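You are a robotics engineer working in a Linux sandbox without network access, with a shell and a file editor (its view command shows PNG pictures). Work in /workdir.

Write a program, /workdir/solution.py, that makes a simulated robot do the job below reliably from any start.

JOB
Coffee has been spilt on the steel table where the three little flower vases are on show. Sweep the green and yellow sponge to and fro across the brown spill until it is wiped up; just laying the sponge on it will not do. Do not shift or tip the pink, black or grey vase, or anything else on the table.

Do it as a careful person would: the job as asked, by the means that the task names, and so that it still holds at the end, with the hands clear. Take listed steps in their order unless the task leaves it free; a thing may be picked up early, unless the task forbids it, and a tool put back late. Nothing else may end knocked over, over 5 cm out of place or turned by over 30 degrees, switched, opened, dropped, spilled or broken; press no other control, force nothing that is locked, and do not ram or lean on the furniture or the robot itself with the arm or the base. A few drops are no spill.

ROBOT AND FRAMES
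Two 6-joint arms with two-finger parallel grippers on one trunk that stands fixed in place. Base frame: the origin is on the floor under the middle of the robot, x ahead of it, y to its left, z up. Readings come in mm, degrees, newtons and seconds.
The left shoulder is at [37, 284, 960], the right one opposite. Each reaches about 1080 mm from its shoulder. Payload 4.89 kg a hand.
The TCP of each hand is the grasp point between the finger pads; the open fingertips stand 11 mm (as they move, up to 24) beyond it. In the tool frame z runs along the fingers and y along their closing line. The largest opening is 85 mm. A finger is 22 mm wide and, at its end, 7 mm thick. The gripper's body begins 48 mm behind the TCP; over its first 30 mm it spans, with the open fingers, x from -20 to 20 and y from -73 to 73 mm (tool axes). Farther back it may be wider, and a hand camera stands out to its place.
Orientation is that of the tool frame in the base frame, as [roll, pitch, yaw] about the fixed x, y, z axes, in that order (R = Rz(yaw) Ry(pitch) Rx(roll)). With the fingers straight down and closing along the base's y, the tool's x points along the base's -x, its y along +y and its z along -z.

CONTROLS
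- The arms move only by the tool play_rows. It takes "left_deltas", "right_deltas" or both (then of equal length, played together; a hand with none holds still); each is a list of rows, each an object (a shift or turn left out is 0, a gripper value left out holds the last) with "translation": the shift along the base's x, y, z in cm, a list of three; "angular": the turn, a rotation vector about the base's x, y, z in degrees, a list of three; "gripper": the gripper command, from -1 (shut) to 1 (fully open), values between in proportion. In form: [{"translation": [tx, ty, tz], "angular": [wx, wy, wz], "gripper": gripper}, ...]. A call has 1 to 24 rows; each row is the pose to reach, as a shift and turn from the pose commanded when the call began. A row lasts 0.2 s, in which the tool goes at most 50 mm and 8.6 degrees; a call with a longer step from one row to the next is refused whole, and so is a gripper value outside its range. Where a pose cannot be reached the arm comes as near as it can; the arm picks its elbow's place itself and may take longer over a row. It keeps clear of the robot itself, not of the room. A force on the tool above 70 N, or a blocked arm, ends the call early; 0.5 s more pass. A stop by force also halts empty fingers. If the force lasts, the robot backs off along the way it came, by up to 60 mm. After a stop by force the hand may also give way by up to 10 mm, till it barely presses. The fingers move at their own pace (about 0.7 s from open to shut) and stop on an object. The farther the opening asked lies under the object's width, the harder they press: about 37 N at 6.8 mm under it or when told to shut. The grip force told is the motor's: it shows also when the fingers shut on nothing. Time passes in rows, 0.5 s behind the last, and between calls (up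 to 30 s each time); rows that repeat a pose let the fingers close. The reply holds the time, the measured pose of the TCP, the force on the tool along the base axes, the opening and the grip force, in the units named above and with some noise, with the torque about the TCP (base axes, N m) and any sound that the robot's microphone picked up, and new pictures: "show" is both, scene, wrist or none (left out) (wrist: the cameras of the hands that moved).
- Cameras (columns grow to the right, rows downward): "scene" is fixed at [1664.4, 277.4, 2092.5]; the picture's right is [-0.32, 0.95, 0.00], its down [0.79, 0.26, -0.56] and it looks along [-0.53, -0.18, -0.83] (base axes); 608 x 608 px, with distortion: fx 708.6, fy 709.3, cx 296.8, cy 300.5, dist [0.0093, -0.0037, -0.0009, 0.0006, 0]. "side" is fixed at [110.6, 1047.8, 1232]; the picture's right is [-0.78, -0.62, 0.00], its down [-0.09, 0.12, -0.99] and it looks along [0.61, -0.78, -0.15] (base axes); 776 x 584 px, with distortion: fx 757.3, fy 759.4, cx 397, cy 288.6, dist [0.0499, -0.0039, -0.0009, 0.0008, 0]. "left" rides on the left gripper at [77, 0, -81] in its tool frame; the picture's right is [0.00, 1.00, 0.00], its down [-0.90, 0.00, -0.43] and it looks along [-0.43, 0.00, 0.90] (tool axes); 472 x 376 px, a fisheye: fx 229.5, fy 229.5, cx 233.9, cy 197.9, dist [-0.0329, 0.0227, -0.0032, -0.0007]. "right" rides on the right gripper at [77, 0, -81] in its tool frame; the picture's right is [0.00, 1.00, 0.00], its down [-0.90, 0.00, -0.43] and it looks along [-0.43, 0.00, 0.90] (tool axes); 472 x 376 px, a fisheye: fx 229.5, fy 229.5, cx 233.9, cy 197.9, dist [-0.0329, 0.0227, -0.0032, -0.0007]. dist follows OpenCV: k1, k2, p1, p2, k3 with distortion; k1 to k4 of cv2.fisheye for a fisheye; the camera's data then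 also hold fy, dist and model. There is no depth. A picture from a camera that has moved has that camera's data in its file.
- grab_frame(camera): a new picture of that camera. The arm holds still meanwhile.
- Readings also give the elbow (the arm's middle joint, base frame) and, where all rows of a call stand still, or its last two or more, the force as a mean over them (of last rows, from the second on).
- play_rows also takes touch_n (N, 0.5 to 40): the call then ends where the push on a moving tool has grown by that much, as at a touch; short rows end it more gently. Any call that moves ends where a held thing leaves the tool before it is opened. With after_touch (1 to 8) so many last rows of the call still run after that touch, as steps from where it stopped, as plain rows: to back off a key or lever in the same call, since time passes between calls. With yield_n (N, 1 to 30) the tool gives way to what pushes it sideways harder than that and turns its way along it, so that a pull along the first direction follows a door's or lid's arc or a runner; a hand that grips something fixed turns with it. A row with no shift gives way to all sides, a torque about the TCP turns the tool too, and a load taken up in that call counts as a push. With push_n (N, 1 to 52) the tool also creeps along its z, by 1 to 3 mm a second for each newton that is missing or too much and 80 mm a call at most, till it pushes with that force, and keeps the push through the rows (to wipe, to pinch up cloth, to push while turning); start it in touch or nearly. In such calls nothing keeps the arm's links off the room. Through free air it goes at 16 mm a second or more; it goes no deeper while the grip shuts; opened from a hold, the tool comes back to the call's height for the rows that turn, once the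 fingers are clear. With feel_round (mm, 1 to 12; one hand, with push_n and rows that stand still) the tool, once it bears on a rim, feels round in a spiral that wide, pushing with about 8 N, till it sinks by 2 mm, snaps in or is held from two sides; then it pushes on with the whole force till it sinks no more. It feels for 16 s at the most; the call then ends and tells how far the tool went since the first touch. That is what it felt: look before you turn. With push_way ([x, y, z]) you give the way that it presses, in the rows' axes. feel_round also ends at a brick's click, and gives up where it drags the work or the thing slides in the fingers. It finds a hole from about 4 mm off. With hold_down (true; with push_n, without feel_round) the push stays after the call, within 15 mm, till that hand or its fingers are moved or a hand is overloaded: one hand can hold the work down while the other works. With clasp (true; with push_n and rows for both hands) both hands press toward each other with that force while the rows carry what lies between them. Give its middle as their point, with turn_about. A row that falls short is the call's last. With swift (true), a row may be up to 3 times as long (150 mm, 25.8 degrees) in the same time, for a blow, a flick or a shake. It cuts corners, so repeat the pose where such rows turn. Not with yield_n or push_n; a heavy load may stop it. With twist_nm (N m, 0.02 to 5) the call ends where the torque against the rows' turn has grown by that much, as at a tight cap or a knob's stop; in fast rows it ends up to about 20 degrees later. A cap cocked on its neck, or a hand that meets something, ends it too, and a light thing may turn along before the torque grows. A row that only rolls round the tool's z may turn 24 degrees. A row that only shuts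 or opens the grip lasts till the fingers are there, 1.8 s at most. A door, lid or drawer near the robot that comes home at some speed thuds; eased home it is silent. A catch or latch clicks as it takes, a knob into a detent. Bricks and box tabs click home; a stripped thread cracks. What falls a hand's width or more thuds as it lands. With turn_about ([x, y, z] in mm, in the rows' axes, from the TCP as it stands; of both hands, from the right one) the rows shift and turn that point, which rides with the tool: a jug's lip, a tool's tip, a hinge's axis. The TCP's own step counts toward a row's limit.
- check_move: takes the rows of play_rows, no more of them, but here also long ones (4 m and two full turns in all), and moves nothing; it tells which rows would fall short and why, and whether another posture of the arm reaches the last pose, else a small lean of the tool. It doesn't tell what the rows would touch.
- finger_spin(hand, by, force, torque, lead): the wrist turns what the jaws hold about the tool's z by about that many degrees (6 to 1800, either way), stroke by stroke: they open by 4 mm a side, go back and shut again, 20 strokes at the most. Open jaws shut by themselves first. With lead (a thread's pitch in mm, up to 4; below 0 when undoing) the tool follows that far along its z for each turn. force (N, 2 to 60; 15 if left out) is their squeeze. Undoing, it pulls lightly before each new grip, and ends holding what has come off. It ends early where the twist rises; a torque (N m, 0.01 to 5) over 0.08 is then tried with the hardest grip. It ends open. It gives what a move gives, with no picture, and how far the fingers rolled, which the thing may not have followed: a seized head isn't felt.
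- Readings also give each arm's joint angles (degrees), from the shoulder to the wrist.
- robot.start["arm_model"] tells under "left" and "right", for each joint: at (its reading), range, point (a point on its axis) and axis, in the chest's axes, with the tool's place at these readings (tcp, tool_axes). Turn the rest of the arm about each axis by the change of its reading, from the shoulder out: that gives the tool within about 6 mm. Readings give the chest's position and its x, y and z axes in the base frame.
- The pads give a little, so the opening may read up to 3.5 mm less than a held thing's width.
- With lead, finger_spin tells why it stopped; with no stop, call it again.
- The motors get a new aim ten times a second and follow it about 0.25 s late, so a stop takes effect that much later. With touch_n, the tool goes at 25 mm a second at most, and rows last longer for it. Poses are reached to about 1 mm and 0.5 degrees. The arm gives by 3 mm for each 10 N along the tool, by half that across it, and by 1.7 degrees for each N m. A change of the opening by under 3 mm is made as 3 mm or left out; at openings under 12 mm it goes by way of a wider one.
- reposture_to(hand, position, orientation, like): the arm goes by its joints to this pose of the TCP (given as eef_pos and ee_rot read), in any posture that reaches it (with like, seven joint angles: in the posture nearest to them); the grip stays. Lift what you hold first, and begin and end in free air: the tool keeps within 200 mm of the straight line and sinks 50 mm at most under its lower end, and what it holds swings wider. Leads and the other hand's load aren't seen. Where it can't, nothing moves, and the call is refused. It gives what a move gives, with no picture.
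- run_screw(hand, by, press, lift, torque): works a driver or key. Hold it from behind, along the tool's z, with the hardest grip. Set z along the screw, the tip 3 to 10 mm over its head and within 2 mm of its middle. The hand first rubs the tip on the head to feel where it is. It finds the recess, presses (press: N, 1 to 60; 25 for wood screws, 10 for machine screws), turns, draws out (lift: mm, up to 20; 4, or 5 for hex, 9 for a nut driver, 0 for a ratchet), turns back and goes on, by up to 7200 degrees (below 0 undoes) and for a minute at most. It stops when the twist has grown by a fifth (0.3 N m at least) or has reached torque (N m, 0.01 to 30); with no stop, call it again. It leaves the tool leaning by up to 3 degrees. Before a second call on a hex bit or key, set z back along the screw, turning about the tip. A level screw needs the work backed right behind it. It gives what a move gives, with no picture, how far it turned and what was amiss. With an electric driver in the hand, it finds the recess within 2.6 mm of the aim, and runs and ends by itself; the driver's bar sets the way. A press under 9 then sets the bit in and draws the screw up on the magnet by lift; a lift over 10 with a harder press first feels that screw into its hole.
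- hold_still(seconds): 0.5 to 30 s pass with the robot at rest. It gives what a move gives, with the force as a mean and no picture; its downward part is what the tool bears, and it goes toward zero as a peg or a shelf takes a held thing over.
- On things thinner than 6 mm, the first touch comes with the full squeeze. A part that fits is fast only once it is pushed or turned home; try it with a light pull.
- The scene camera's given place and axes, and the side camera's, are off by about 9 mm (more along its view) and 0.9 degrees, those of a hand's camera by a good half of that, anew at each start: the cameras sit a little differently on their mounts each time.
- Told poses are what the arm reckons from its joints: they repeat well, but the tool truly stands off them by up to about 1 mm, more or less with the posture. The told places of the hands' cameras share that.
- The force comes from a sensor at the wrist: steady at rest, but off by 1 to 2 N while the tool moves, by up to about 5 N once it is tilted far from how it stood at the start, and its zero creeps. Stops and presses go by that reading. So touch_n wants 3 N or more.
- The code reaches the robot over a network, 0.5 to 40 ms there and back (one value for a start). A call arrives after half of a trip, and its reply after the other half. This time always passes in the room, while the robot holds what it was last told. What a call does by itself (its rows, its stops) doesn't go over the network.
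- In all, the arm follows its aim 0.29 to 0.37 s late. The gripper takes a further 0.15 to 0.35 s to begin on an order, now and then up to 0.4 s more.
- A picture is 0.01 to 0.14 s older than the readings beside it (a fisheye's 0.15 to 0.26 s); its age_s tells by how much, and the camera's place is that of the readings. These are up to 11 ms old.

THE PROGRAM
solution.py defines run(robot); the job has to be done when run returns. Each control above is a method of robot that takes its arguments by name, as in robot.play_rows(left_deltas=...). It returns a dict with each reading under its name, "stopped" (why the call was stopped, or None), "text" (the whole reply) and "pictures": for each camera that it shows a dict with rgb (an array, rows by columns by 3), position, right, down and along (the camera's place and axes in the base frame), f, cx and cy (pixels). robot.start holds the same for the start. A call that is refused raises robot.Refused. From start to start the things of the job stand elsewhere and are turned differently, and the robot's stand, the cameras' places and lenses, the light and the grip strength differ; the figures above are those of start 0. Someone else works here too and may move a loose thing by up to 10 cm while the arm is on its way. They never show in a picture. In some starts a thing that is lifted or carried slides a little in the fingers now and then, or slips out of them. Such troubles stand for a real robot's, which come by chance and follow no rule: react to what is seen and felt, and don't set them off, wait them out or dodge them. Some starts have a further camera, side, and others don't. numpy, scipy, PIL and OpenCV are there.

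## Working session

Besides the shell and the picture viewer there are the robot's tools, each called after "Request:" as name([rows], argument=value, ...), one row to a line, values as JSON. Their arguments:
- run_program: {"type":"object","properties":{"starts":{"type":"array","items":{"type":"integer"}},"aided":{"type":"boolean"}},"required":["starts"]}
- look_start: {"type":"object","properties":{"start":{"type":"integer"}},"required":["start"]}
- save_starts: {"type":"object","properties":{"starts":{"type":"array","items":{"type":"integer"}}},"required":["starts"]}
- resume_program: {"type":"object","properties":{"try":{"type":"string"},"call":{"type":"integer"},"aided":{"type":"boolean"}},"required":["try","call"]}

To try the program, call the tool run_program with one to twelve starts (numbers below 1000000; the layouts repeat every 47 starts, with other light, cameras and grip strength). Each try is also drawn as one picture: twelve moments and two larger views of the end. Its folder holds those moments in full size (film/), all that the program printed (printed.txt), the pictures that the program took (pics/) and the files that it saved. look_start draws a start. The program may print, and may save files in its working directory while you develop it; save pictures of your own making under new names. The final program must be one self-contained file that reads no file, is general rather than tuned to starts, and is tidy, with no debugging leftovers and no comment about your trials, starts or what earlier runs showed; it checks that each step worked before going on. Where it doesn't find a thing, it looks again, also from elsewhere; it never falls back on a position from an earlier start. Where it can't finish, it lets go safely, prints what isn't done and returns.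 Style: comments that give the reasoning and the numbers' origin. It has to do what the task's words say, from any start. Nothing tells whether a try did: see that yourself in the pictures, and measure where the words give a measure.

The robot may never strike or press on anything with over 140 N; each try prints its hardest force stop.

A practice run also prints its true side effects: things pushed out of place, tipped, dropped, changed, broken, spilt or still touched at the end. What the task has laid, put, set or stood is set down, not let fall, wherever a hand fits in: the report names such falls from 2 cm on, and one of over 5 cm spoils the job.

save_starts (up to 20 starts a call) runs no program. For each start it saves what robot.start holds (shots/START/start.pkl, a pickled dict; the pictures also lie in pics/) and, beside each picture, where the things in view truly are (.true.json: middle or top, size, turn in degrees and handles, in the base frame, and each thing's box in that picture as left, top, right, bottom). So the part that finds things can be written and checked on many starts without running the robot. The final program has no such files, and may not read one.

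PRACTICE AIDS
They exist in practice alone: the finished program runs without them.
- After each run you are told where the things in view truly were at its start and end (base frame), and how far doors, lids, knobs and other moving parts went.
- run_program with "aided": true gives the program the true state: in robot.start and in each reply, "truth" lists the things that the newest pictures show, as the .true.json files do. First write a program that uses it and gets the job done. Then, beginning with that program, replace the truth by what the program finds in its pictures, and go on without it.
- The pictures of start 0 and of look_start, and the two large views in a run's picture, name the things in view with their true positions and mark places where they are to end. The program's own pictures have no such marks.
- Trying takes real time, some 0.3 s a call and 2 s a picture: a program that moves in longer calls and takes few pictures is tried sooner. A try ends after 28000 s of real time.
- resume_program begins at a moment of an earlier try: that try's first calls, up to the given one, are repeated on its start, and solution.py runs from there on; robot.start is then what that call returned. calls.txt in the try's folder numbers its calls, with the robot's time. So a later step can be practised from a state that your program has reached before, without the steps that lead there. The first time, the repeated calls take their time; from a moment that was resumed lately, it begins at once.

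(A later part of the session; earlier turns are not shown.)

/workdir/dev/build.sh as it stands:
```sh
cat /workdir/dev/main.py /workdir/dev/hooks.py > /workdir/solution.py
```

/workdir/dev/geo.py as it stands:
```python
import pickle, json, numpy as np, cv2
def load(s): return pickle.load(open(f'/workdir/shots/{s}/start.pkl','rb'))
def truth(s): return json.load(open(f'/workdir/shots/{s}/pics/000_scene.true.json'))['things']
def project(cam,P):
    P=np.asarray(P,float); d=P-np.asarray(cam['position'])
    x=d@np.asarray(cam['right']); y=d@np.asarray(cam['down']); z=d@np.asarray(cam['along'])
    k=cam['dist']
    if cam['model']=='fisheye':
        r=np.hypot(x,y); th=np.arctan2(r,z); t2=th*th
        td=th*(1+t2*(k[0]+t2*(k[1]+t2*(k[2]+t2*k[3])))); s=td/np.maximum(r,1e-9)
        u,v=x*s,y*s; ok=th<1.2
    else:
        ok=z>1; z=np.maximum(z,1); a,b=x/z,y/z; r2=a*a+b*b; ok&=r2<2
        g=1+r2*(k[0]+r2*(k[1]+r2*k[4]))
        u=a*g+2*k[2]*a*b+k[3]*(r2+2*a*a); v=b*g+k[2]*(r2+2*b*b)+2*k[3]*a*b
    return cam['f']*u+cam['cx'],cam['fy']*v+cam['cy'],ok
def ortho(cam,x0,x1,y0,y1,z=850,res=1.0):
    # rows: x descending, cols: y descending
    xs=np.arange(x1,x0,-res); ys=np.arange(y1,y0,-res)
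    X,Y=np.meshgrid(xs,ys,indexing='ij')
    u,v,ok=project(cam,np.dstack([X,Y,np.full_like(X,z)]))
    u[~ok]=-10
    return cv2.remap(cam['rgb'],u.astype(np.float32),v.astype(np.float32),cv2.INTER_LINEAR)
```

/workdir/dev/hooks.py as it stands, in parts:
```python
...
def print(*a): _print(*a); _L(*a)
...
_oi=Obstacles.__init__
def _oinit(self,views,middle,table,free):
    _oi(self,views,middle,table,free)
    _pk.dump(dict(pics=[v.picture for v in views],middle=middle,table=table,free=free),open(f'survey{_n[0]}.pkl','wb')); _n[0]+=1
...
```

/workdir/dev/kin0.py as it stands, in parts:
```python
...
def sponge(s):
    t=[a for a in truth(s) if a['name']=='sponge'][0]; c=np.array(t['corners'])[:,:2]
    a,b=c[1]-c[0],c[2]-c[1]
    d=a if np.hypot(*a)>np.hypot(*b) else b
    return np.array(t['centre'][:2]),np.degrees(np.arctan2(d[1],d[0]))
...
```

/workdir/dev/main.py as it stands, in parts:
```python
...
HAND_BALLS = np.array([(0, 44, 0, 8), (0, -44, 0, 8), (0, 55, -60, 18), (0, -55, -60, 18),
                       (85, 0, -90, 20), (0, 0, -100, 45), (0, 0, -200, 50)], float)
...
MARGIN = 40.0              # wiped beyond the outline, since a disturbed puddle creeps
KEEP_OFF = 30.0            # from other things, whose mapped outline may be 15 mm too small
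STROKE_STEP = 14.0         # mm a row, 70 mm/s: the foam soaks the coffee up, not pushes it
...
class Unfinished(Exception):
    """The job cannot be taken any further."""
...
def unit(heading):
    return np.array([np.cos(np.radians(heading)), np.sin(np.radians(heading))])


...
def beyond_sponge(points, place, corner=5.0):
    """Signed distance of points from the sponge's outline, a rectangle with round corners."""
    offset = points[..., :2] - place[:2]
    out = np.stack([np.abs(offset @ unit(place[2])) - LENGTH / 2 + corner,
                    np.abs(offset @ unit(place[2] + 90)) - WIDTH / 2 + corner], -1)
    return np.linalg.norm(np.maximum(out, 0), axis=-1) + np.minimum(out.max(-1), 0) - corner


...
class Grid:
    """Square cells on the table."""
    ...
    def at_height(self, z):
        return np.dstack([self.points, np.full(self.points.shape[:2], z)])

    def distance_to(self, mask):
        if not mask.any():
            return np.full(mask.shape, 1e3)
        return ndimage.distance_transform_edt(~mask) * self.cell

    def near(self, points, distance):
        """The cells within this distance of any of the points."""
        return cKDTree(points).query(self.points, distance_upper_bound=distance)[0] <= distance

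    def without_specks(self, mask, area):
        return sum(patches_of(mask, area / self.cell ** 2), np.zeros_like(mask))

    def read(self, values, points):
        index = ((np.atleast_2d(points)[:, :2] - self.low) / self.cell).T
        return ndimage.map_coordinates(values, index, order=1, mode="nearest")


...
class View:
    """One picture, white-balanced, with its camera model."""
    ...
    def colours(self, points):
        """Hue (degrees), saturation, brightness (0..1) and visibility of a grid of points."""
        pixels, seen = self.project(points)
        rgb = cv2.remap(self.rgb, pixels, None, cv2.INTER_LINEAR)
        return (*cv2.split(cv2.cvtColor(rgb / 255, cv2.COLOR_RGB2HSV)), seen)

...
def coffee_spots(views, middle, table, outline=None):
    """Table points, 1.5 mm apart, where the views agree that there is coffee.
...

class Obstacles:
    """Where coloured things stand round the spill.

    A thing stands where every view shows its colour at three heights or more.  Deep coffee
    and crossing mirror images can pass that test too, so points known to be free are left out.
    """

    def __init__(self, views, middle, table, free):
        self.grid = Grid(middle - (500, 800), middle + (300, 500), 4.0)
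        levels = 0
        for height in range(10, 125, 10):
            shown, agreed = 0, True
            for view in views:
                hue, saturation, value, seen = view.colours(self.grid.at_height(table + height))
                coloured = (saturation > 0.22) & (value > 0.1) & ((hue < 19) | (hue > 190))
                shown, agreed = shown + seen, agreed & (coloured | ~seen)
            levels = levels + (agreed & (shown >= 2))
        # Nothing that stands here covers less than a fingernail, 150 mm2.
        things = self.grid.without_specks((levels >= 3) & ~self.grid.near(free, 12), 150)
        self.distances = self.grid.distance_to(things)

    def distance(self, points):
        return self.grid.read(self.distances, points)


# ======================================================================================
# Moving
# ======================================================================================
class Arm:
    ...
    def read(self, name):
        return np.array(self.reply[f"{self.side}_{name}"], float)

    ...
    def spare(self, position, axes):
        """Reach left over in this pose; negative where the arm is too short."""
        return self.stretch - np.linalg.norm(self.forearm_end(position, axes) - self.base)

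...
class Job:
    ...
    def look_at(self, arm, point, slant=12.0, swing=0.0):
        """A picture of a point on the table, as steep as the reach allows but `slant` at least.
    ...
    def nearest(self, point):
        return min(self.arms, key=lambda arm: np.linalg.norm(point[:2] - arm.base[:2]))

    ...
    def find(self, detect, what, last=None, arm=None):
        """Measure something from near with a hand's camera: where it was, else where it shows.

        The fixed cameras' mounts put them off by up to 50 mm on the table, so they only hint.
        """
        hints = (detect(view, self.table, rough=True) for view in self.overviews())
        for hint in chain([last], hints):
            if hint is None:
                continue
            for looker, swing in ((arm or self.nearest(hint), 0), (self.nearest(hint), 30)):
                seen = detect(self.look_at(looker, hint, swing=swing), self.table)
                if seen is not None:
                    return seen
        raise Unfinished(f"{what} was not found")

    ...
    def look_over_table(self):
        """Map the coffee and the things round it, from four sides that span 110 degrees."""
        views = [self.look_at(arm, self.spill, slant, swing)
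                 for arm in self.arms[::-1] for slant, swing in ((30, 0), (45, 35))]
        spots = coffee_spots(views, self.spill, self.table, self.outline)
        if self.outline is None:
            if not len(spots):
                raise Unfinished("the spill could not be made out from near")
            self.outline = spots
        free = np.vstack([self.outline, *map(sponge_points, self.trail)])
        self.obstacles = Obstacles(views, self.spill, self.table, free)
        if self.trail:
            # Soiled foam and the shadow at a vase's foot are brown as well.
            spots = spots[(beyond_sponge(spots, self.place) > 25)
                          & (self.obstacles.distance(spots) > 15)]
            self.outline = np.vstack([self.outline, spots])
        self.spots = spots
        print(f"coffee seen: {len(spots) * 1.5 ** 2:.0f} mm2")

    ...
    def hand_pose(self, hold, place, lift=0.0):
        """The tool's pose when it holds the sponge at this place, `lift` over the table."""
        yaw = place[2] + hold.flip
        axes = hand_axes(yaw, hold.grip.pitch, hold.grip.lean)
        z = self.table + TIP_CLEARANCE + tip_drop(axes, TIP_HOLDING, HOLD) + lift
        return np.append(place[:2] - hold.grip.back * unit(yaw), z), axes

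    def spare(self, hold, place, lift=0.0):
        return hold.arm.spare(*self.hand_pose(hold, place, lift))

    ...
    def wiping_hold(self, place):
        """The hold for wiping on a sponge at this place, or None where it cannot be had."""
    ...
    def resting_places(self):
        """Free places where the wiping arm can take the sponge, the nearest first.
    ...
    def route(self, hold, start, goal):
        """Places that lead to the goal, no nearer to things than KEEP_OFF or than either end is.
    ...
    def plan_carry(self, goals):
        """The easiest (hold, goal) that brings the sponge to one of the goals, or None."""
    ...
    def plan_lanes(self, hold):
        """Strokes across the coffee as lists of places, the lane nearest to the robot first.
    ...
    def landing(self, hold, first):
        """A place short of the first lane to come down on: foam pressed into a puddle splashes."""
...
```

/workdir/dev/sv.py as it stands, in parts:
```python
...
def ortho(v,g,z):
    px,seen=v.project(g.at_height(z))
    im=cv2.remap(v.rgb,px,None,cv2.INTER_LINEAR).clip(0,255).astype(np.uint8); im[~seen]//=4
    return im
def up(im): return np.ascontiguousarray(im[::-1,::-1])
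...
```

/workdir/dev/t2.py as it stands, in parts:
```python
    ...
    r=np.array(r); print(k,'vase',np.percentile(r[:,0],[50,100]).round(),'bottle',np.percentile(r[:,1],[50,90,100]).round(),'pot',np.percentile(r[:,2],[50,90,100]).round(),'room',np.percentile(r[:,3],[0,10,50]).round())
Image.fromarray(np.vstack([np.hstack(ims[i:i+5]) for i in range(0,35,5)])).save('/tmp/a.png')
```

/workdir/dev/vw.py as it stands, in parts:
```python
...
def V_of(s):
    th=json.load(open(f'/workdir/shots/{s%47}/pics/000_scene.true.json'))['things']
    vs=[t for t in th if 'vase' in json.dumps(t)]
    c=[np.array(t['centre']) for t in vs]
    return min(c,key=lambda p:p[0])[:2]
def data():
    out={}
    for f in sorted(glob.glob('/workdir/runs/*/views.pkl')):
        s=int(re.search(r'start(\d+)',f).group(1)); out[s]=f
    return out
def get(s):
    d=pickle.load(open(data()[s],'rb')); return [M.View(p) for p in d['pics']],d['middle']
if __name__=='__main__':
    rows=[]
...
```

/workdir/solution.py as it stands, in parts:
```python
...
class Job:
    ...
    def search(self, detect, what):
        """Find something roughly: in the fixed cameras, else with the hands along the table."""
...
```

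```bash
cd /workdir; python - <<'EOF'
s=open('dev/main.py').read()
old=s[s.index("            for looker, swing in ((arm or self.nearest(hint), 0)"):s.index('        raise Unfinished(f"{what} was not found")')]
new='''            for looker, swing in ((arm, 0), (None, 30), (None, 0)):
                view = self.look_at(looker or self.nearest(hint), hint, swing=swing)
                seen = detect(view, self.table)
                if seen is not None:
                    if np.linalg.norm(seen[:2] - hint[:2]) < 50:
                        return seen
                    hint = seen             # so far off the middle, a finger may hide a part
'''
s=s.replace(old,new); open('dev/main.py','w').write(s)
EOF
cat > dev/t4.py <<'EOF'
from vw import *
from geo import load
from kin0 import sponge
import time
class R: pass
THINGS=[((0,0),31),((58,-220),22),((70,-415),45),((-133,317),90)]
def true_room(job,hold,place,V):
    pos,ax=job.hand_pose(hold,place); B=pos+M.HAND_BALLS[:,:3]@ax.T
    r=[]
    for o,rad in THINGS:
        c=V+o
        r.append(min(M.beyond_sponge(c,place)-rad,(np.linalg.norm(B[:,:2]-c,axis=1)-M.HAND_BALLS[:,3]-rad).min()))
    return min(r)
def make(s):
    r=R(); r.start=load(s%47); job=M.Job(r)
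    vs,mid=get(s); V=V_of(s)
    job.spots=job.outline=M.coffee_spots(vs[1:],mid,850); job.spill=job.spots.mean(0)
    job.obstacles=M.Obstacles(vs[1:],mid,850,job.outline)
    return job,V
def dry(job,V,place):
    job.place=place.copy(); job.trail=[]; out=''; worst=999
    hold=job.wiping_hold(job.place)
    if hold is None or job.route(hold,job.place,job.landing(hold,job.plan_lanes(hold)[0][0])) is None:
        plan=job.plan_carry(job.resting_places())
        if plan is None: return None,'NO PLAN',0,None
        h,goal=plan; worst=min(true_room(job,h,p,V) for p in [job.place]+job.route(h,job.place,goal))
        out+=f'{h.arm.side[0]} {tuple(h.grip)} ->{goal.round()} spare {job.spare(h,job.place):.0f} '
        job.trail.append(job.place); job.place=goal; hold=job.wiping_hold(goal)
    lanes=job.plan_lanes(hold); land=job.landing(hold,lanes[0][0]); way=job.route(hold,job.place,land)
    if way is None: return None,'NO WAY',0,None
    worst=min(worst,min(true_room(job,hold,p,V) for p in [job.place]+way))
    return hold,out,worst,lanes
if __name__=='__main__':
    ims=[]
    for s in data():
        job,V=make(s); c,yaw=sponge(s%47); t=time.process_time()
        hold,out,worst,lanes=dry(job,V,np.array([*c,yaw]))
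        t=time.process_time()-t
        lr=min(true_room(job,hold,p,V) for l in lanes for p in l)
        tip=V+(-32,-145); near=V+(-216,-175)
        cov=lambda q:min(M.beyond_sponge(q,p).max() for l in lanes for p in l)
        depth=np.min([M.beyond_sponge(job.spots,p) for l in lanes for p in l],0).max()
        print(s,c.round(),round(yaw),f'| carry room {worst:.0f} lanes {len(lanes)} room {lr:.0f} cover {depth:.0f} tip {cov(tip):.0f} near {cov(near):.0f} t {t:.1f} |',out)
        g=job.obstacles.grid
        g2=M.Grid(V+(-450,-620),V+(150,200),2.5)
        d=job.obstacles.distance(g2.points.reshape(-1,2)).reshape(g2.points.shape[:2])
        im=np.zeros(d.shape+(3,),np.uint8)
        for l in lanes:
            for p in l: im[M.beyond_sponge(g2.points,p)<0]=(0,70,0)
        im[g2.near(job.spots,2)]=(170,100,0); im[d<2]=(255,0,255); im[M.beyond_sponge(g2.points,np.array([*c,yaw]))<0]=(200,200,0)
        for o,r in THINGS:
            p=(V+o-g2.low)/2.5; cv2.circle(im,(int(p[1]),int(p[0])),int(r/2.5),(255,255,255),1)
        im=up(im); cv2.putText(im,str(s),(5,200),0,0.6,(255,255,0),2); ims.append(im)
    Image.fromarray(np.vstack([np.hstack(ims[i:i+5]) for i in range(0,35,5)])).save('/tmp/a.png')
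EOF
cd dev; python t4.py
```

```text
47 [ 750. -270.] -153 | carry room 216 lanes 5 room 32 cover -23 tip -16 near -25 t 0.6 | r (0, 0, 0) ->[ 750. -253. -194.] spare 198 
48 [1062.  -76.] -3 | carry room 62 lanes 6 room 34 cover -12 tip -9 near -26 t 0.3 | r (45, 22, 0) ->[ 906. -120.   -3.] spare 12 
49 [ 839. -160.] -27 | carry room 212 lanes 5 room 28 cover -23 tip -10 near -22 t 0.1 | 
50 [ 936. -105.] -163 | carry room 147 lanes 5 room 19 cover -23 tip -8 near -28 t 0.5 | r (15, 0, 0) ->[ 936.  -99. -181.] spare 40 
51 [ 838. -366.] -79 | carry room 161 lanes 6 room 29 cover -23 tip -25 near -28 t 0.5 | r (0, 0, 0) ->[ 833. -305.  -43.] spare 125 
52 [ 728. -372.] -23 | carry room 219 lanes 5 room 23 cover -23 tip -7 near -29 t 0.1 | 
53 [ 853. -271.] -68 | carry room 162 lanes 6 room 26 cover -23 tip -13 near -27 t 0.1 | 
54 [ 709. -336.] -34 | carry room 211 lanes 5 room 35 cover -23 tip -6 near -18 t 0.1 | 
55 [799. 119.] -13 | carry room 230 lanes 7 room 26 cover -23 tip -26 near -29 t 0.1 | 
56 [772.  77.] -6 | carry room 189 lanes 7 room 35 cover -23 tip -29 near -24 t 0.1 | 
57 [ 851. -176.] -166 | carry room 170 lanes 6 room 30 cover -23 tip -17 near -24 t 0.1 | 
58 [802.  97.] -71 | carry room 193 lanes 7 room 29 cover -23 tip -27 near -29 t 0.1 | 
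59 [859. -96.] -11 | carry room 212 lanes 6 room 28 cover -23 tip -15 near -23 t 0.1 | 
60 [ 926. -322.] -21 | carry room 137 lanes 5 room 25 cover -23 tip -11 near -27 t 0.4 | r (0, 0, 0) ->[ 878. -242.  -39.] spare 35 
61 [938. -99.] -119 | carry room 177 lanes 6 room 42 cover -23 tip -20 near -29 t 0.5 | r (30, 0, 0) ->[ 929. -110. -181.] spare 65 
62 [723.  -8.] -16 | carry room 220 lanes 6 room 30 cover -23 tip -9 near -24 t 0.1 | 
63 [ 804. -297.] -103 | carry room 215 lanes 6 room 41 cover 24 tip -17 near -27 t 0.9 | r (0, 0, 0) ->[ 804. -201.  -70.] spare 151 
64 [829. -12.] -148 | carry room 218 lanes 5 room 41 cover -23 tip -17 near -26 t 0.1 | 
65 [715. -96.] -80 | carry room 216 lanes 5 room 32 cover -23 tip -10 near -25 t 0.1 | 
66 [ 899. -401.] -24 | carry room 167 lanes 5 room 43 cover -22 tip -17 near -25 t 0.4 | r (0, 0, 0) ->[ 886. -245.  -39.] spare 67 
67 [ 744. -328.] -31 | carry room 212 lanes 5 room 27 cover -23 tip -19 near -18 t 0.2 | 
68 [ 962. -214.] -176 | carry room 101 lanes 5 room 37 cover -23 tip -16 near -28 t 0.5 | r (15, 0, 0) ->[ 910. -164. -185.] spare 45 
69 [ 965. -124.] -114 | carry room 120 lanes 5 room 33 cover -23 tip -9 near -26 t 0.5 | r (45, 22, 0) ->[ 927.  176. -166.] spare 78 
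70 [ 841. -277.] -143 | carry room 215 lanes 6 room 32 cover -23 tip -19 near -26 t 0.8 | r (0, 0, 0) ->[ 841. -253. -191.] spare 111 
71 [773. 156.] -33 | carry room 197 lanes 7 room 27 cover -23 tip -26 near -29 t 0.3 | 
72 [ 792. -161.] -117 | carry room 221 lanes 6 room 29 cover -23 tip -19 near -27 t 0.8 | r (0, 0, 0) ->[ 792. -174.  -69.] spare 129 
73 [858. -46.] -14 | carry room 219 lanes 6 room 37 cover -23 tip -17 near -28 t 0.2 | 
74 [759. 109.] -128 | carry room 193 lanes 7 room 34 cover -23 tip -28 near -27 t 0.9 | l (0, 0, 0) ->[ 759.  194. -168.] spare 140 
75 [1019.  -64.] -29 | carry room 76 lanes 6 room 30 cover -23 tip -20 near -25 t 0.4 | l (45, 22, 0) ->[943. -51. -28.] spare 12 
76 [834. -16.] -127 | carry room 225 lanes 7 room 26 cover -23 tip -29 near -24 t 0.8 | r (0, 0, 0) ->[ 834.  -67. -182.] spare 33 
77 [836. -60.] -82 | carry room 220 lanes 5 room 30 cover -23 tip -10 near -24 t 0.1 | 
78 [1010. -177.] -56 | carry room 52 lanes 6 room 33 cover -23 tip -18 near -27 t 0.3 | r (30, 12, 12) ->[ 941. -132.  -62.] spare 8 
79 [760.  29.] -8 | carry room 212 lanes 6 room 32 cover -23 tip -19 near -24 t 0.2 | 
80 [ 720. -140.] -139 | carry room 218 lanes 5 room 40 cover -23 tip -15 near -22 t 0.6 | l (0, 0, 0) ->[ 720. -130. -190.] spare 41 
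81 [ 740. -154.] -101 | carry room 219 lanes 5 room 35 cover -23 tip -11 near -26 t 0.8 | r (0, 0, 0) ->[ 740. -164.  -71.] spare 175 
82 [987. -14.] -172 | carry room 92 lanes 5 room 33 cover -23 tip -18 near -25 t 0.1 | 
```

View /tmp/a.png

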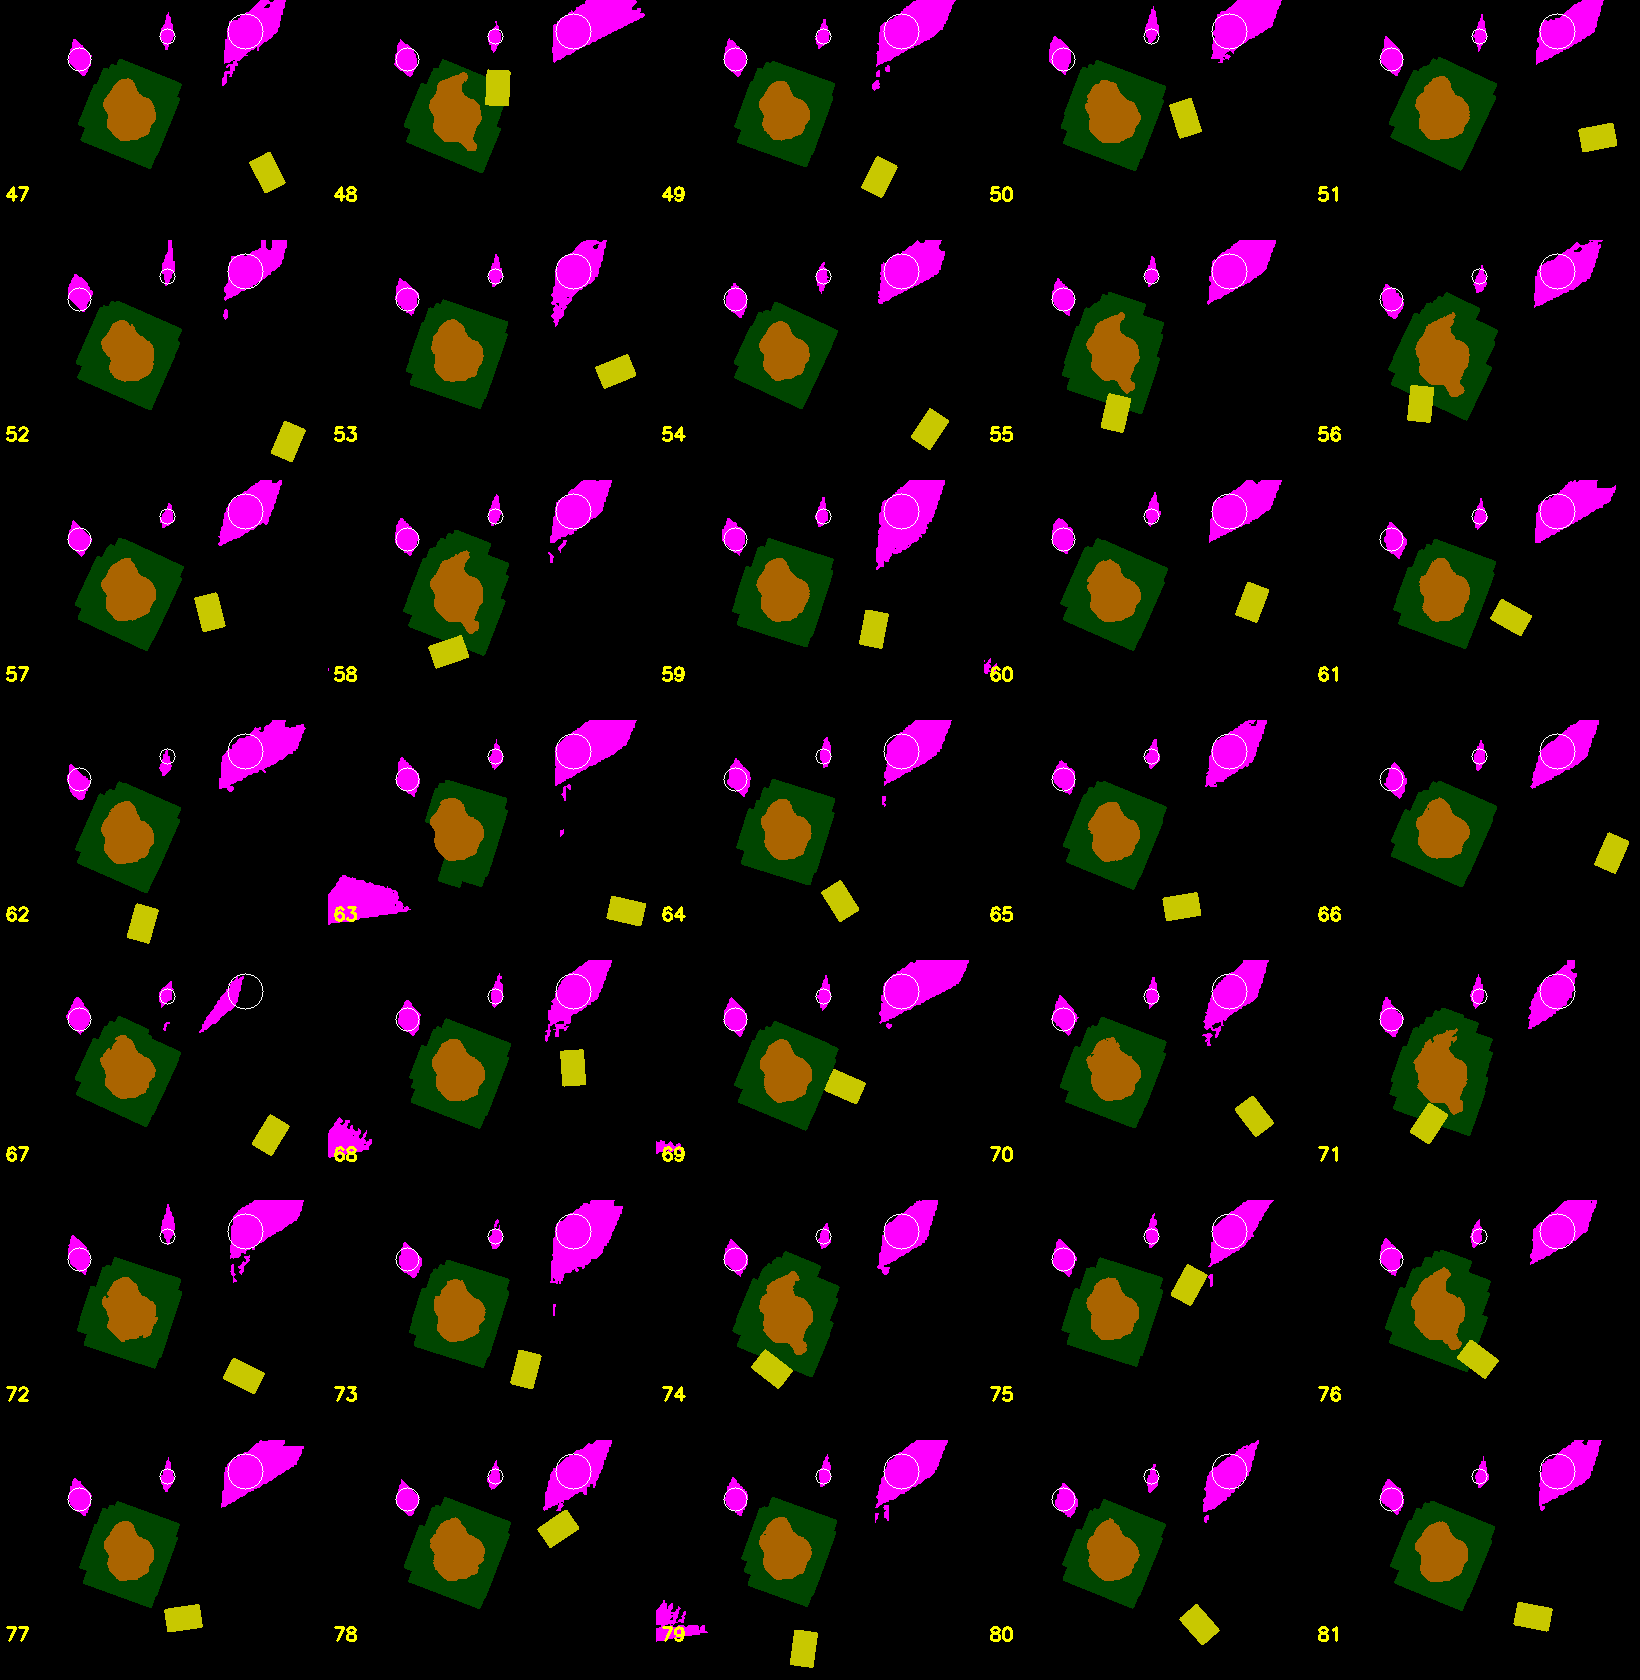

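```bash
cd /workdir; python - <<'EOF'
s=open('dev/main.py').read()
def sub(old,new):
    global s
    assert s.count(old)==1,(s.count(old),old)
    s=s.replace(old,new)
i=s.index('class Obstacles:'); j=s.index('    def distance(self, points):')
s=s[:i]+'''class Obstacles:
    """Where coloured things stand round the spill, from the two hands' views of it.

    A thing stands where both hands see its colour, and no view denies it, at three heights
    or more.  Deep coffee passes that test too, so points known to be free are left out.
    """

    def __init__(self, left, right, middle, table, free):
        self.grid = Grid(middle - (500, 800), middle + (300, 500), 4.0)
        levels = 0
        for height in range(10, 125, 10):
            agreed = True
            for views in (left, right):
                shown = False
                for view in views:
                    hue, saturation, value, seen = view.colours(self.grid.at_height(table + height))
                    # Red and pink, and blue where it is deeper than mirrored daylight.
                    least = np.select([(hue < 19) | (hue > 280), hue > 190], [0.22, 0.4], 1.0)
                    agreed = agreed & (((saturation > least) & (value > 0.1)) | ~seen)
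                    shown = shown | seen
                agreed = agreed & shown
            levels = levels + agreed
        # Under a fingernail's area, 150 mm2, it is only two mirror images that cross.
        things = self.grid.without_specks((levels >= 3) & ~self.grid.near(free, 12), 150)
        self.distances = self.grid.distance_to(things)

'''+s[j:]
sub('''        views = [self.look_at(arm, self.spill, slant, swing)
                 for arm in self.arms[::-1] for slant, swing in ((30, 0), (45, 35))]
        spots = coffee_spots(views, self.spill, self.table, self.outline)
''','''        left, right = ([self.look_at(arm, self.spill, 30), self.look_at(arm, self.spill, 45, 35)]
                       for arm in self.arms)
        spots = coffee_spots(left + right, self.spill, self.table, self.outline)
''')
sub("Obstacles(views, self.spill,","Obstacles(left, right, self.spill,")
sub("KEEP_OFF = 30.0 ","KEEP_OFF = 35.0 ")
open('dev/main.py','w').write(s)
h=open('dev/hooks.py').read()
h=h.replace("def _oinit(self,views,middle,table,free):\n    _oi(self,views,middle,table,free)","def _oinit(self,left,right,middle,table,free):\n    _oi(self,left,right,middle,table,free); views=left+right")
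open('dev/hooks.py','w').write(h)
EOF
cd dev; sed -i 's/M.Obstacles(vs\[1:\],mid/M.Obstacles(vs[3:],vs[1:3],mid/' t4.py; python t4.py | cut -c1-110
cat > t5.py <<'EOF'
from t4 import *
from multiprocessing import Pool
def one(s):
    rng=np.random.default_rng(s); job,V=make(s); c,yaw=sponge(s%47); out=[]
    for k in range(25):
        p=np.array([*(c+M.unit(rng.uniform(0,360))*rng.uniform(40,100)),yaw+rng.uniform(-30,30)])
        if min(M.beyond_sponge(V+o,p)-r for o,r in THINGS)<25 or p[0]<V[0]-380: continue
        hold,o,worst,lanes=dry(job,V,p); out.append((s,p.round(),hold is None,o,worst))
    return out
with Pool(8) as P: R_=sum(P.map(one,list(data())),[])
print(len(R_),'fail',sum(r[2] for r in R_))
for r in R_:
    if r[2] or r[4]<20: print(r)
EOF
nproc; python t5.py
```

```text
47 [ 750. -270.] -153 | carry room 216 lanes 5 room 38 cover -23 tip -16 near -25 t 0.5 | r (0, 0, 0) ->[ 750.
48 [1062.  -76.] -3 | carry room 62 lanes 6 room 37 cover -12 tip -9 near -26 t 0.3 | r (45, 22, 0) ->[ 906. -
49 [ 839. -160.] -27 | carry room 212 lanes 5 room 37 cover -23 tip -10 near -22 t 0.1 | 
50 [ 936. -105.] -163 | carry room 147 lanes 5 room 32 cover -23 tip -8 near -28 t 0.3 | r (15, 0, 0) ->[ 936.
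51 [ 838. -366.] -79 | carry room 161 lanes 6 room 42 cover -23 tip -25 near -28 t 0.3 | r (0, 0, 0) ->[ 833. 
52 [ 728. -372.] -23 | carry room 219 lanes 5 room 29 cover -23 tip -7 near -29 t 0.1 | 
53 [ 853. -271.] -68 | carry room 162 lanes 6 room 35 cover -23 tip -13 near -27 t 0.1 | 
54 [ 709. -336.] -34 | carry room 211 lanes 5 room 44 cover -22 tip -6 near -18 t 0.1 | 
55 [799. 119.] -13 | carry room 230 lanes 7 room 33 cover -23 tip -26 near -29 t 0.1 | 
56 [772.  77.] -6 | carry room 189 lanes 7 room 45 cover -23 tip -29 near -24 t 0.2 | 
57 [ 851. -176.] -166 | carry room 170 lanes 6 room 39 cover -23 tip -17 near -24 t 0.2 | 
58 [802.  97.] -71 | carry room 193 lanes 7 room 30 cover -23 tip -27 near -29 t 0.2 | 
59 [859. -96.] -11 | carry room 212 lanes 6 room 29 cover -23 tip -15 near -23 t 0.1 | 
60 [ 926. -322.] -21 | carry room 137 lanes 5 room 30 cover -23 tip -11 near -27 t 0.3 | r (0, 0, 0) ->[ 878. 
61 [938. -99.] -119 | carry room 177 lanes 6 room 46 cover -22 tip -20 near -29 t 0.3 | r (30, 0, 0) ->[ 929. 
62 [723.  -8.] -16 | carry room 220 lanes 6 room 43 cover -23 tip -9 near -24 t 0.1 | 
63 [ 804. -297.] -103 | carry room 215 lanes 6 room 36 cover -21 tip -17 near -27 t 0.6 | r (0, 0, 0) ->[ 804.
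64 [829. -12.] -148 | carry room 218 lanes 5 room 42 cover -22 tip -17 near -26 t 0.1 | 
65 [715. -96.] -80 | carry room 216 lanes 5 room 35 cover -23 tip -10 near -25 t 0.1 | 
66 [ 899. -401.] -24 | carry room 167 lanes 5 room 49 cover -21 tip -17 near -25 t 0.4 | r (0, 0, 0) ->[ 886. 
67 [ 744. -328.] -31 | carry room 212 lanes 5 room 32 cover -21 tip -15 near -18 t 0.2 | 
68 [ 962. -214.] -176 | carry room 101 lanes 5 room 38 cover -23 tip -16 near -28 t 0.3 | r (15, 0, 0) ->[ 910
69 [ 965. -124.] -114 | carry room 120 lanes 5 room 42 cover -23 tip -9 near -26 t 0.3 | r (45, 22, 0) ->[ 927
70 [ 841. -277.] -143 | carry room 215 lanes 6 room 37 cover -23 tip -19 near -26 t 0.4 | r (0, 0, 0) ->[ 841.
71 [773. 156.] -33 | carry room 197 lanes 7 room 32 cover -23 tip -26 near -29 t 0.2 | 
72 [ 792. -161.] -117 | carry room 221 lanes 6 room 36 cover -23 tip -19 near -27 t 0.5 | r (0, 0, 0) ->[ 792.
73 [858. -46.] -14 | carry room 219 lanes 6 room 45 cover -23 tip -17 near -28 t 0.1 | 
74 [759. 109.] -128 | carry room 193 lanes 7 room 40 cover -23 tip -28 near -27 t 0.6 | l (0, 0, 0) ->[ 759.  
75 [1019.  -64.] -29 | carry room 76 lanes 6 room 38 cover -22 tip -20 near -25 t 0.3 | l (45, 22, 0) ->[913. 
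76 [834. -16.] -127 | carry room 225 lanes 7 room 32 cover -22 tip -29 near -24 t 0.5 | r (0, 0, 0) ->[ 834.  
77 [836. -60.] -82 | carry room 220 lanes 5 room 39 cover -23 tip -10 near -24 t 0.1 | 
78 [1010. -177.] -56 | carry room 52 lanes 6 room 33 cover -23 tip -18 near -27 t 0.3 | r (30, 12, 12) ->[ 941
79 [760.  29.] -8 | carry room 212 lanes 6 room 37 cover -23 tip -19 near -24 t 0.1 | 
80 [ 720. -140.] -139 | carry room 218 lanes 5 room 46 cover -22 tip -15 near -22 t 0.6 | l (0, 0, 0) ->[ 720.
81 [ 740. -154.] -101 | carry room 219 lanes 5 room 41 cover -23 tip -11 near -26 t 0.5 | r (0, 0, 0) ->[ 740.
82 [987. -14.] -172 | carry room 92 lanes 5 room 33 cover -23 tip -18 near -25 t 0.1 | 
2
828 fail 12
(48, array([1073.,  -31.,  -27.]), True, 'NO PLAN', 0)
(48, array([1093.,  -31.,  -12.]), True, 'NO PLAN', 0)
(48, array([1109., -121.,  -27.]), True, 'NO PLAN', 0)
(48, array([1101.,  -35.,   -8.]), True, 'NO PLAN', 0)
(48, array([1085.,    3.,  -31.]), True, 'NO PLAN', 0)
(69, array([1045., -163., -103.]), True, 'NO PLAN', 0)
(75, array([1084.,  -59.,   -9.]), True, 'NO PLAN', 0)
(75, array([1071.,  -69.,  -38.]), True, 'NO PLAN', 0)
(75, array([1045., -107.,  -49.]), True, 'NO PLAN', 0)
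(75, array([1091.,  -58.,  -33.]), True, 'NO PLAN', 0)
(75, array([1095.,  -32.,  -38.]), True, 'NO PLAN', 0)
(78, array([1020.,  -82.,  -79.]), True, 'NO PLAN', 0)
```

```bash
cd /workdir; sh dev/build.sh; python -c "import ast;ast.parse(open('solution.py').read())"
```

```text
(no output)
```

Request:
run_program(starts=[31,37,95,116,122,129,2,3])

```text
start 31: the program ran to its end; ended at 191 s after 107 calls; force stops 0; side effects: none; picture: runs/010_start31/film.png
truly, at the start (base frame, mm): sponge middle [1010.0, -177.0, 866.0]; bud vase middle [1083.0, 200.0, 917.0], turned 0.0 degrees; bud vase middle [1327.0, 120.0, 892.0], turned 0.0 degrees; bud vase middle [1346.0, 330.0, 925.0], turned 0.0 degrees
truly, at the end (base frame, mm): sponge middle [1014.0, -177.0, 866.0]; bud vase middle [1083.0, 200.0, 917.0], turned 0.0 degrees; bud vase middle [1327.0, 120.0, 892.0], turned 0.0 degrees; bud vase middle [1346.0, 330.0, 925.0], turned 0.0 degrees
coffee seen: 13304 mm2
right hand moves the sponge from [1011. -177.  124.] to [ 944. -164.  147.]
coffee seen: 0 mm2
the coffee is wiped up
right hand moves the sponge from [ 949. -172.  146.] to [1007. -175.  124.]
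the sponge lies in its place
the hands are clear

start 37: the program ran to its end; ended at 197 s after 107 calls; force stops 0; side effects: none; picture: runs/010_start37/film.png
truly, at the start (base frame, mm): sponge middle [895.0, -308.0, 866.0]; bud vase middle [1133.0, 250.0, 917.0], turned 0.0 degrees; bud vase middle [1377.0, 170.0, 892.0], turned 0.0 degrees; bud vase middle [1396.0, 380.0, 925.0], turned 0.0 degrees
truly, at the end (base frame, mm): sponge middle [891.0, -314.0, 866.0]; bud vase middle [1133.0, 250.0, 917.0], turned 0.0 degrees; bud vase middle [1377.0, 170.0, 892.0], turned 0.0 degrees; bud vase middle [1396.0, 380.0, 925.0], turned 0.0 degrees
coffee seen: 12490 mm2
right hand moves the sponge from [ 894. -316.  155.] to [ 894. -204.  143.]
coffee seen: 0 mm2
the coffee is wiped up
right hand moves the sponge from [ 890. -218.  145.] to [ 892. -313.  155.]
the sponge lies in its place
the hands are clear

start 95: the program ran to its end; ended at 204 s after 114 calls; force stops 0; side effects: none; picture: runs/010_start95/film.png
truly, at the start (base frame, mm): sponge middle [1062.0, -76.0, 866.0]; bud vase middle [1133.0, 150.0, 917.0], turned 0.0 degrees; bud vase middle [1377.0, 70.0, 892.0], turned 0.0 degrees; bud vase middle [1396.0, 280.0, 925.0], turned 0.0 degrees
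truly, at the end (base frame, mm): sponge middle [1063.0, -76.0, 866.0]; bud vase middle [1133.0, 150.0, 917.0], turned 0.0 degrees; bud vase middle [1377.0, 70.0, 892.0], turned 0.0 degrees; bud vase middle [1396.0, 280.0, 925.0], turned 0.0 degrees
coffee seen: 15671 mm2
right hand moves the sponge from [1059.  -76.  176.] to [ 908. -122.  177.]
coffee seen: 0 mm2
the coffee is wiped up
right hand moves the sponge from [ 919. -123.  177.] to [1057.  -75.  176.]
the sponge lies in its place
the hands are clear

start 116: the program ran to its end; ended at 251 s after 138 calls; force stops 0; side effects: none; picture: runs/010_start116/film.png
truly, at the start (base frame, mm): sponge middle [965.0, -124.0, 866.0]; bud vase middle [1133.0, 150.0, 917.0], turned 0.0 degrees; bud vase middle [1377.0, 70.0, 892.0], turned 0.0 degrees; bud vase middle [1396.0, 280.0, 925.0], turned 0.0 degrees
truly, at the end (base frame, mm): sponge middle [968.0, -127.0, 866.0]; bud vase middle [1133.0, 150.0, 917.0], turned 0.0 degrees; bud vase middle [1377.0, 70.0, 892.0], turned 0.0 degrees; bud vase middle [1396.0, 280.0, 925.0], turned 0.0 degrees
coffee seen: 13349 mm2
right hand moves the sponge from [ 961. -126.   67.] to [ 925. -149.  117.]
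coffee seen: 0 mm2
the coffee is wiped up
right hand moves the sponge from [ 918. -152.  118.] to [ 918. -134.  118.]
left hand moves the sponge from [ 914. -134.  119.] to [ 918. -134.  118.]
right hand moves the sponge from [ 919. -141.  117.] to [ 963. -128.   67.]
the sponge lies in its place
the hands are clear

start 122: the program ran to its end; ended at 196 s after 109 calls; force stops 0; side effects: none; picture: runs/010_start122/film.png
truly, at the start (base frame, mm): sponge middle [1019.0, -64.0, 866.0]; bud vase middle [1083.0, 250.0, 917.0], turned 0.0 degrees; bud vase middle [1327.0, 170.0, 892.0], turned 0.0 degrees; bud vase middle [1346.0, 380.0, 925.0], turned 0.0 degrees
truly, at the end (base frame, mm): sponge middle [1019.0, -67.0, 866.0]; bud vase middle [1083.0, 250.0, 917.0], turned 0.0 degrees; bud vase middle [1327.0, 170.0, 892.0], turned 0.0 degrees; bud vase middle [1346.0, 380.0, 925.0], turned 0.0 degrees
coffee seen: 13761 mm2
left hand moves the sponge from [1017.  -64.  151.] to [940. -52. 152.]
coffee seen: 0 mm2
the coffee is wiped up
left hand moves the sponge from [943. -62. 152.] to [1013.  -64.  151.]
the sponge lies in its place
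the hands are clear

start 129: the program ran to its end; ended at 185 s after 99 calls; force stops 0; side effects: none; picture: runs/010_start129/film.png
truly, at the start (base frame, mm): sponge middle [987.0, -14.0, 866.0]; bud vase middle [1083.0, 250.0, 917.0], turned 0.0 degrees; bud vase middle [1327.0, 170.0, 892.0], turned 0.0 degrees; bud vase middle [1346.0, 380.0, 925.0], turned 0.0 degrees
truly, at the end (base frame, mm): sponge middle [985.0, -19.0, 866.0]; bud vase middle [1083.0, 250.0, 917.0], turned 0.0 degrees; bud vase middle [1327.0, 170.0, 892.0], turned 0.0 degrees; bud vase middle [1346.0, 380.0, 925.0], turned 0.0 degrees
coffee seen: 13730 mm2
coffee seen: 0 mm2
the coffee is wiped up
right hand moves the sponge from [947. -47.   3.] to [983. -19.   7.]
the sponge lies in its place
the hands are clear

start 2: the program ran to its end; ended at 145 s after 75 calls; force stops 0; side effects: none; picture: runs/010_start2/film.png
truly, at the start (base frame, mm): sponge middle [839.0, -160.0, 866.0]; bud vase middle [1133.0, 200.0, 917.0], turned 0.0 degrees; bud vase middle [1377.0, 120.0, 892.0], turned 0.0 degrees; bud vase middle [1396.0, 330.0, 925.0], turned 0.0 degrees
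truly, at the end (base frame, mm): sponge middle [844.0, -162.0, 866.0]; bud vase middle [1133.0, 200.0, 917.0], turned 0.0 degrees; bud vase middle [1377.0, 120.0, 892.0], turned 0.0 degrees; bud vase middle [1396.0, 330.0, 925.0], turned 0.0 degrees
coffee seen: 13266 mm2
coffee seen: 0 mm2
the coffee is wiped up
the sponge lies in its place
the hands are clear

start 3: the program ran to its end; ended at 200 s after 112 calls; force stops 0; side effects: none; picture: runs/010_start3/film.png
truly, at the start (base frame, mm): sponge middle [936.0, -105.0, 866.0]; bud vase middle [1083.0, 200.0, 917.0], turned 0.0 degrees; bud vase middle [1327.0, 120.0, 892.0], turned 0.0 degrees; bud vase middle [1346.0, 330.0, 925.0], turned 0.0 degrees
truly, at the end (base frame, mm): sponge middle [936.0, -102.0, 866.0]; bud vase middle [1083.0, 200.0, 917.0], turned 0.0 degrees; bud vase middle [1327.0, 120.0, 892.0], turned 0.0 degrees; bud vase middle [1346.0, 330.0, 925.0], turned 0.0 degrees
coffee seen: 14168 mm2
right hand moves the sponge from [ 937. -101.   17.] to [938. -96.  -0.]
coffee seen: 0 mm2
the coffee is wiped up
right hand moves the sponge from [942. -93.  -1.] to [ 936. -101.   17.]
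the sponge lies in its place
the hands are clear
```

```bash
cd /workdir; cat > dev/after.py <<'EOF'
from vw import *
import os
tiles=[]
for d in sys.argv[2:]:
    s=int(re.search(r'start(\d+)',d).group(1)); V=V_of(s)
    fs=sorted(glob.glob(d+'/survey*.pkl'),key=lambda f:int(re.search(r'survey(\d+)',f).group(1)))
    if fs: pics=pickle.load(open(fs[-1],'rb'))['pics']; vs=[M.View(p) for p in pics]
    else:
        import pic as P
        # the last survey: the two pairs of slanted hand pictures
        raise SystemExit('no survey in '+d)
    g=M.Grid(V+(-290,-290),V+(40,40),1.3)
    ims=[ortho(v,g,850).astype(np.float32) for v in vs]
    med=np.median(ims,0); grey=med.mean(2,keepdims=True)
    chroma=np.sort([(i[...,0]-i[...,2])/(i[...,0]+i[...,2]+20) for i in ims],0)[1]
    c=cv2.applyColorMap((np.clip(chroma/0.15,0,1)*255).astype(np.uint8),cv2.COLORMAP_INFERNO)[...,::-1]
    t=np.hstack([up(ims[0].astype(np.uint8)),up(ims[2].astype(np.uint8)),up(c)]); t=np.ascontiguousarray(t)
    cv2.putText(t,f'{s} ({len(fs)})',(5,20),0,0.7,(255,255,0),2); tiles.append(t)
if len(tiles)%2: tiles.append(np.zeros_like(tiles[0]))
Image.fromarray(np.vstack([np.hstack(tiles[i:i+2]) for i in range(0,len(tiles),2)])).save(sys.argv[1])
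EOF
cd dev; python after.py /tmp/a.png ../runs/010_*
```

```text
(no output)
```

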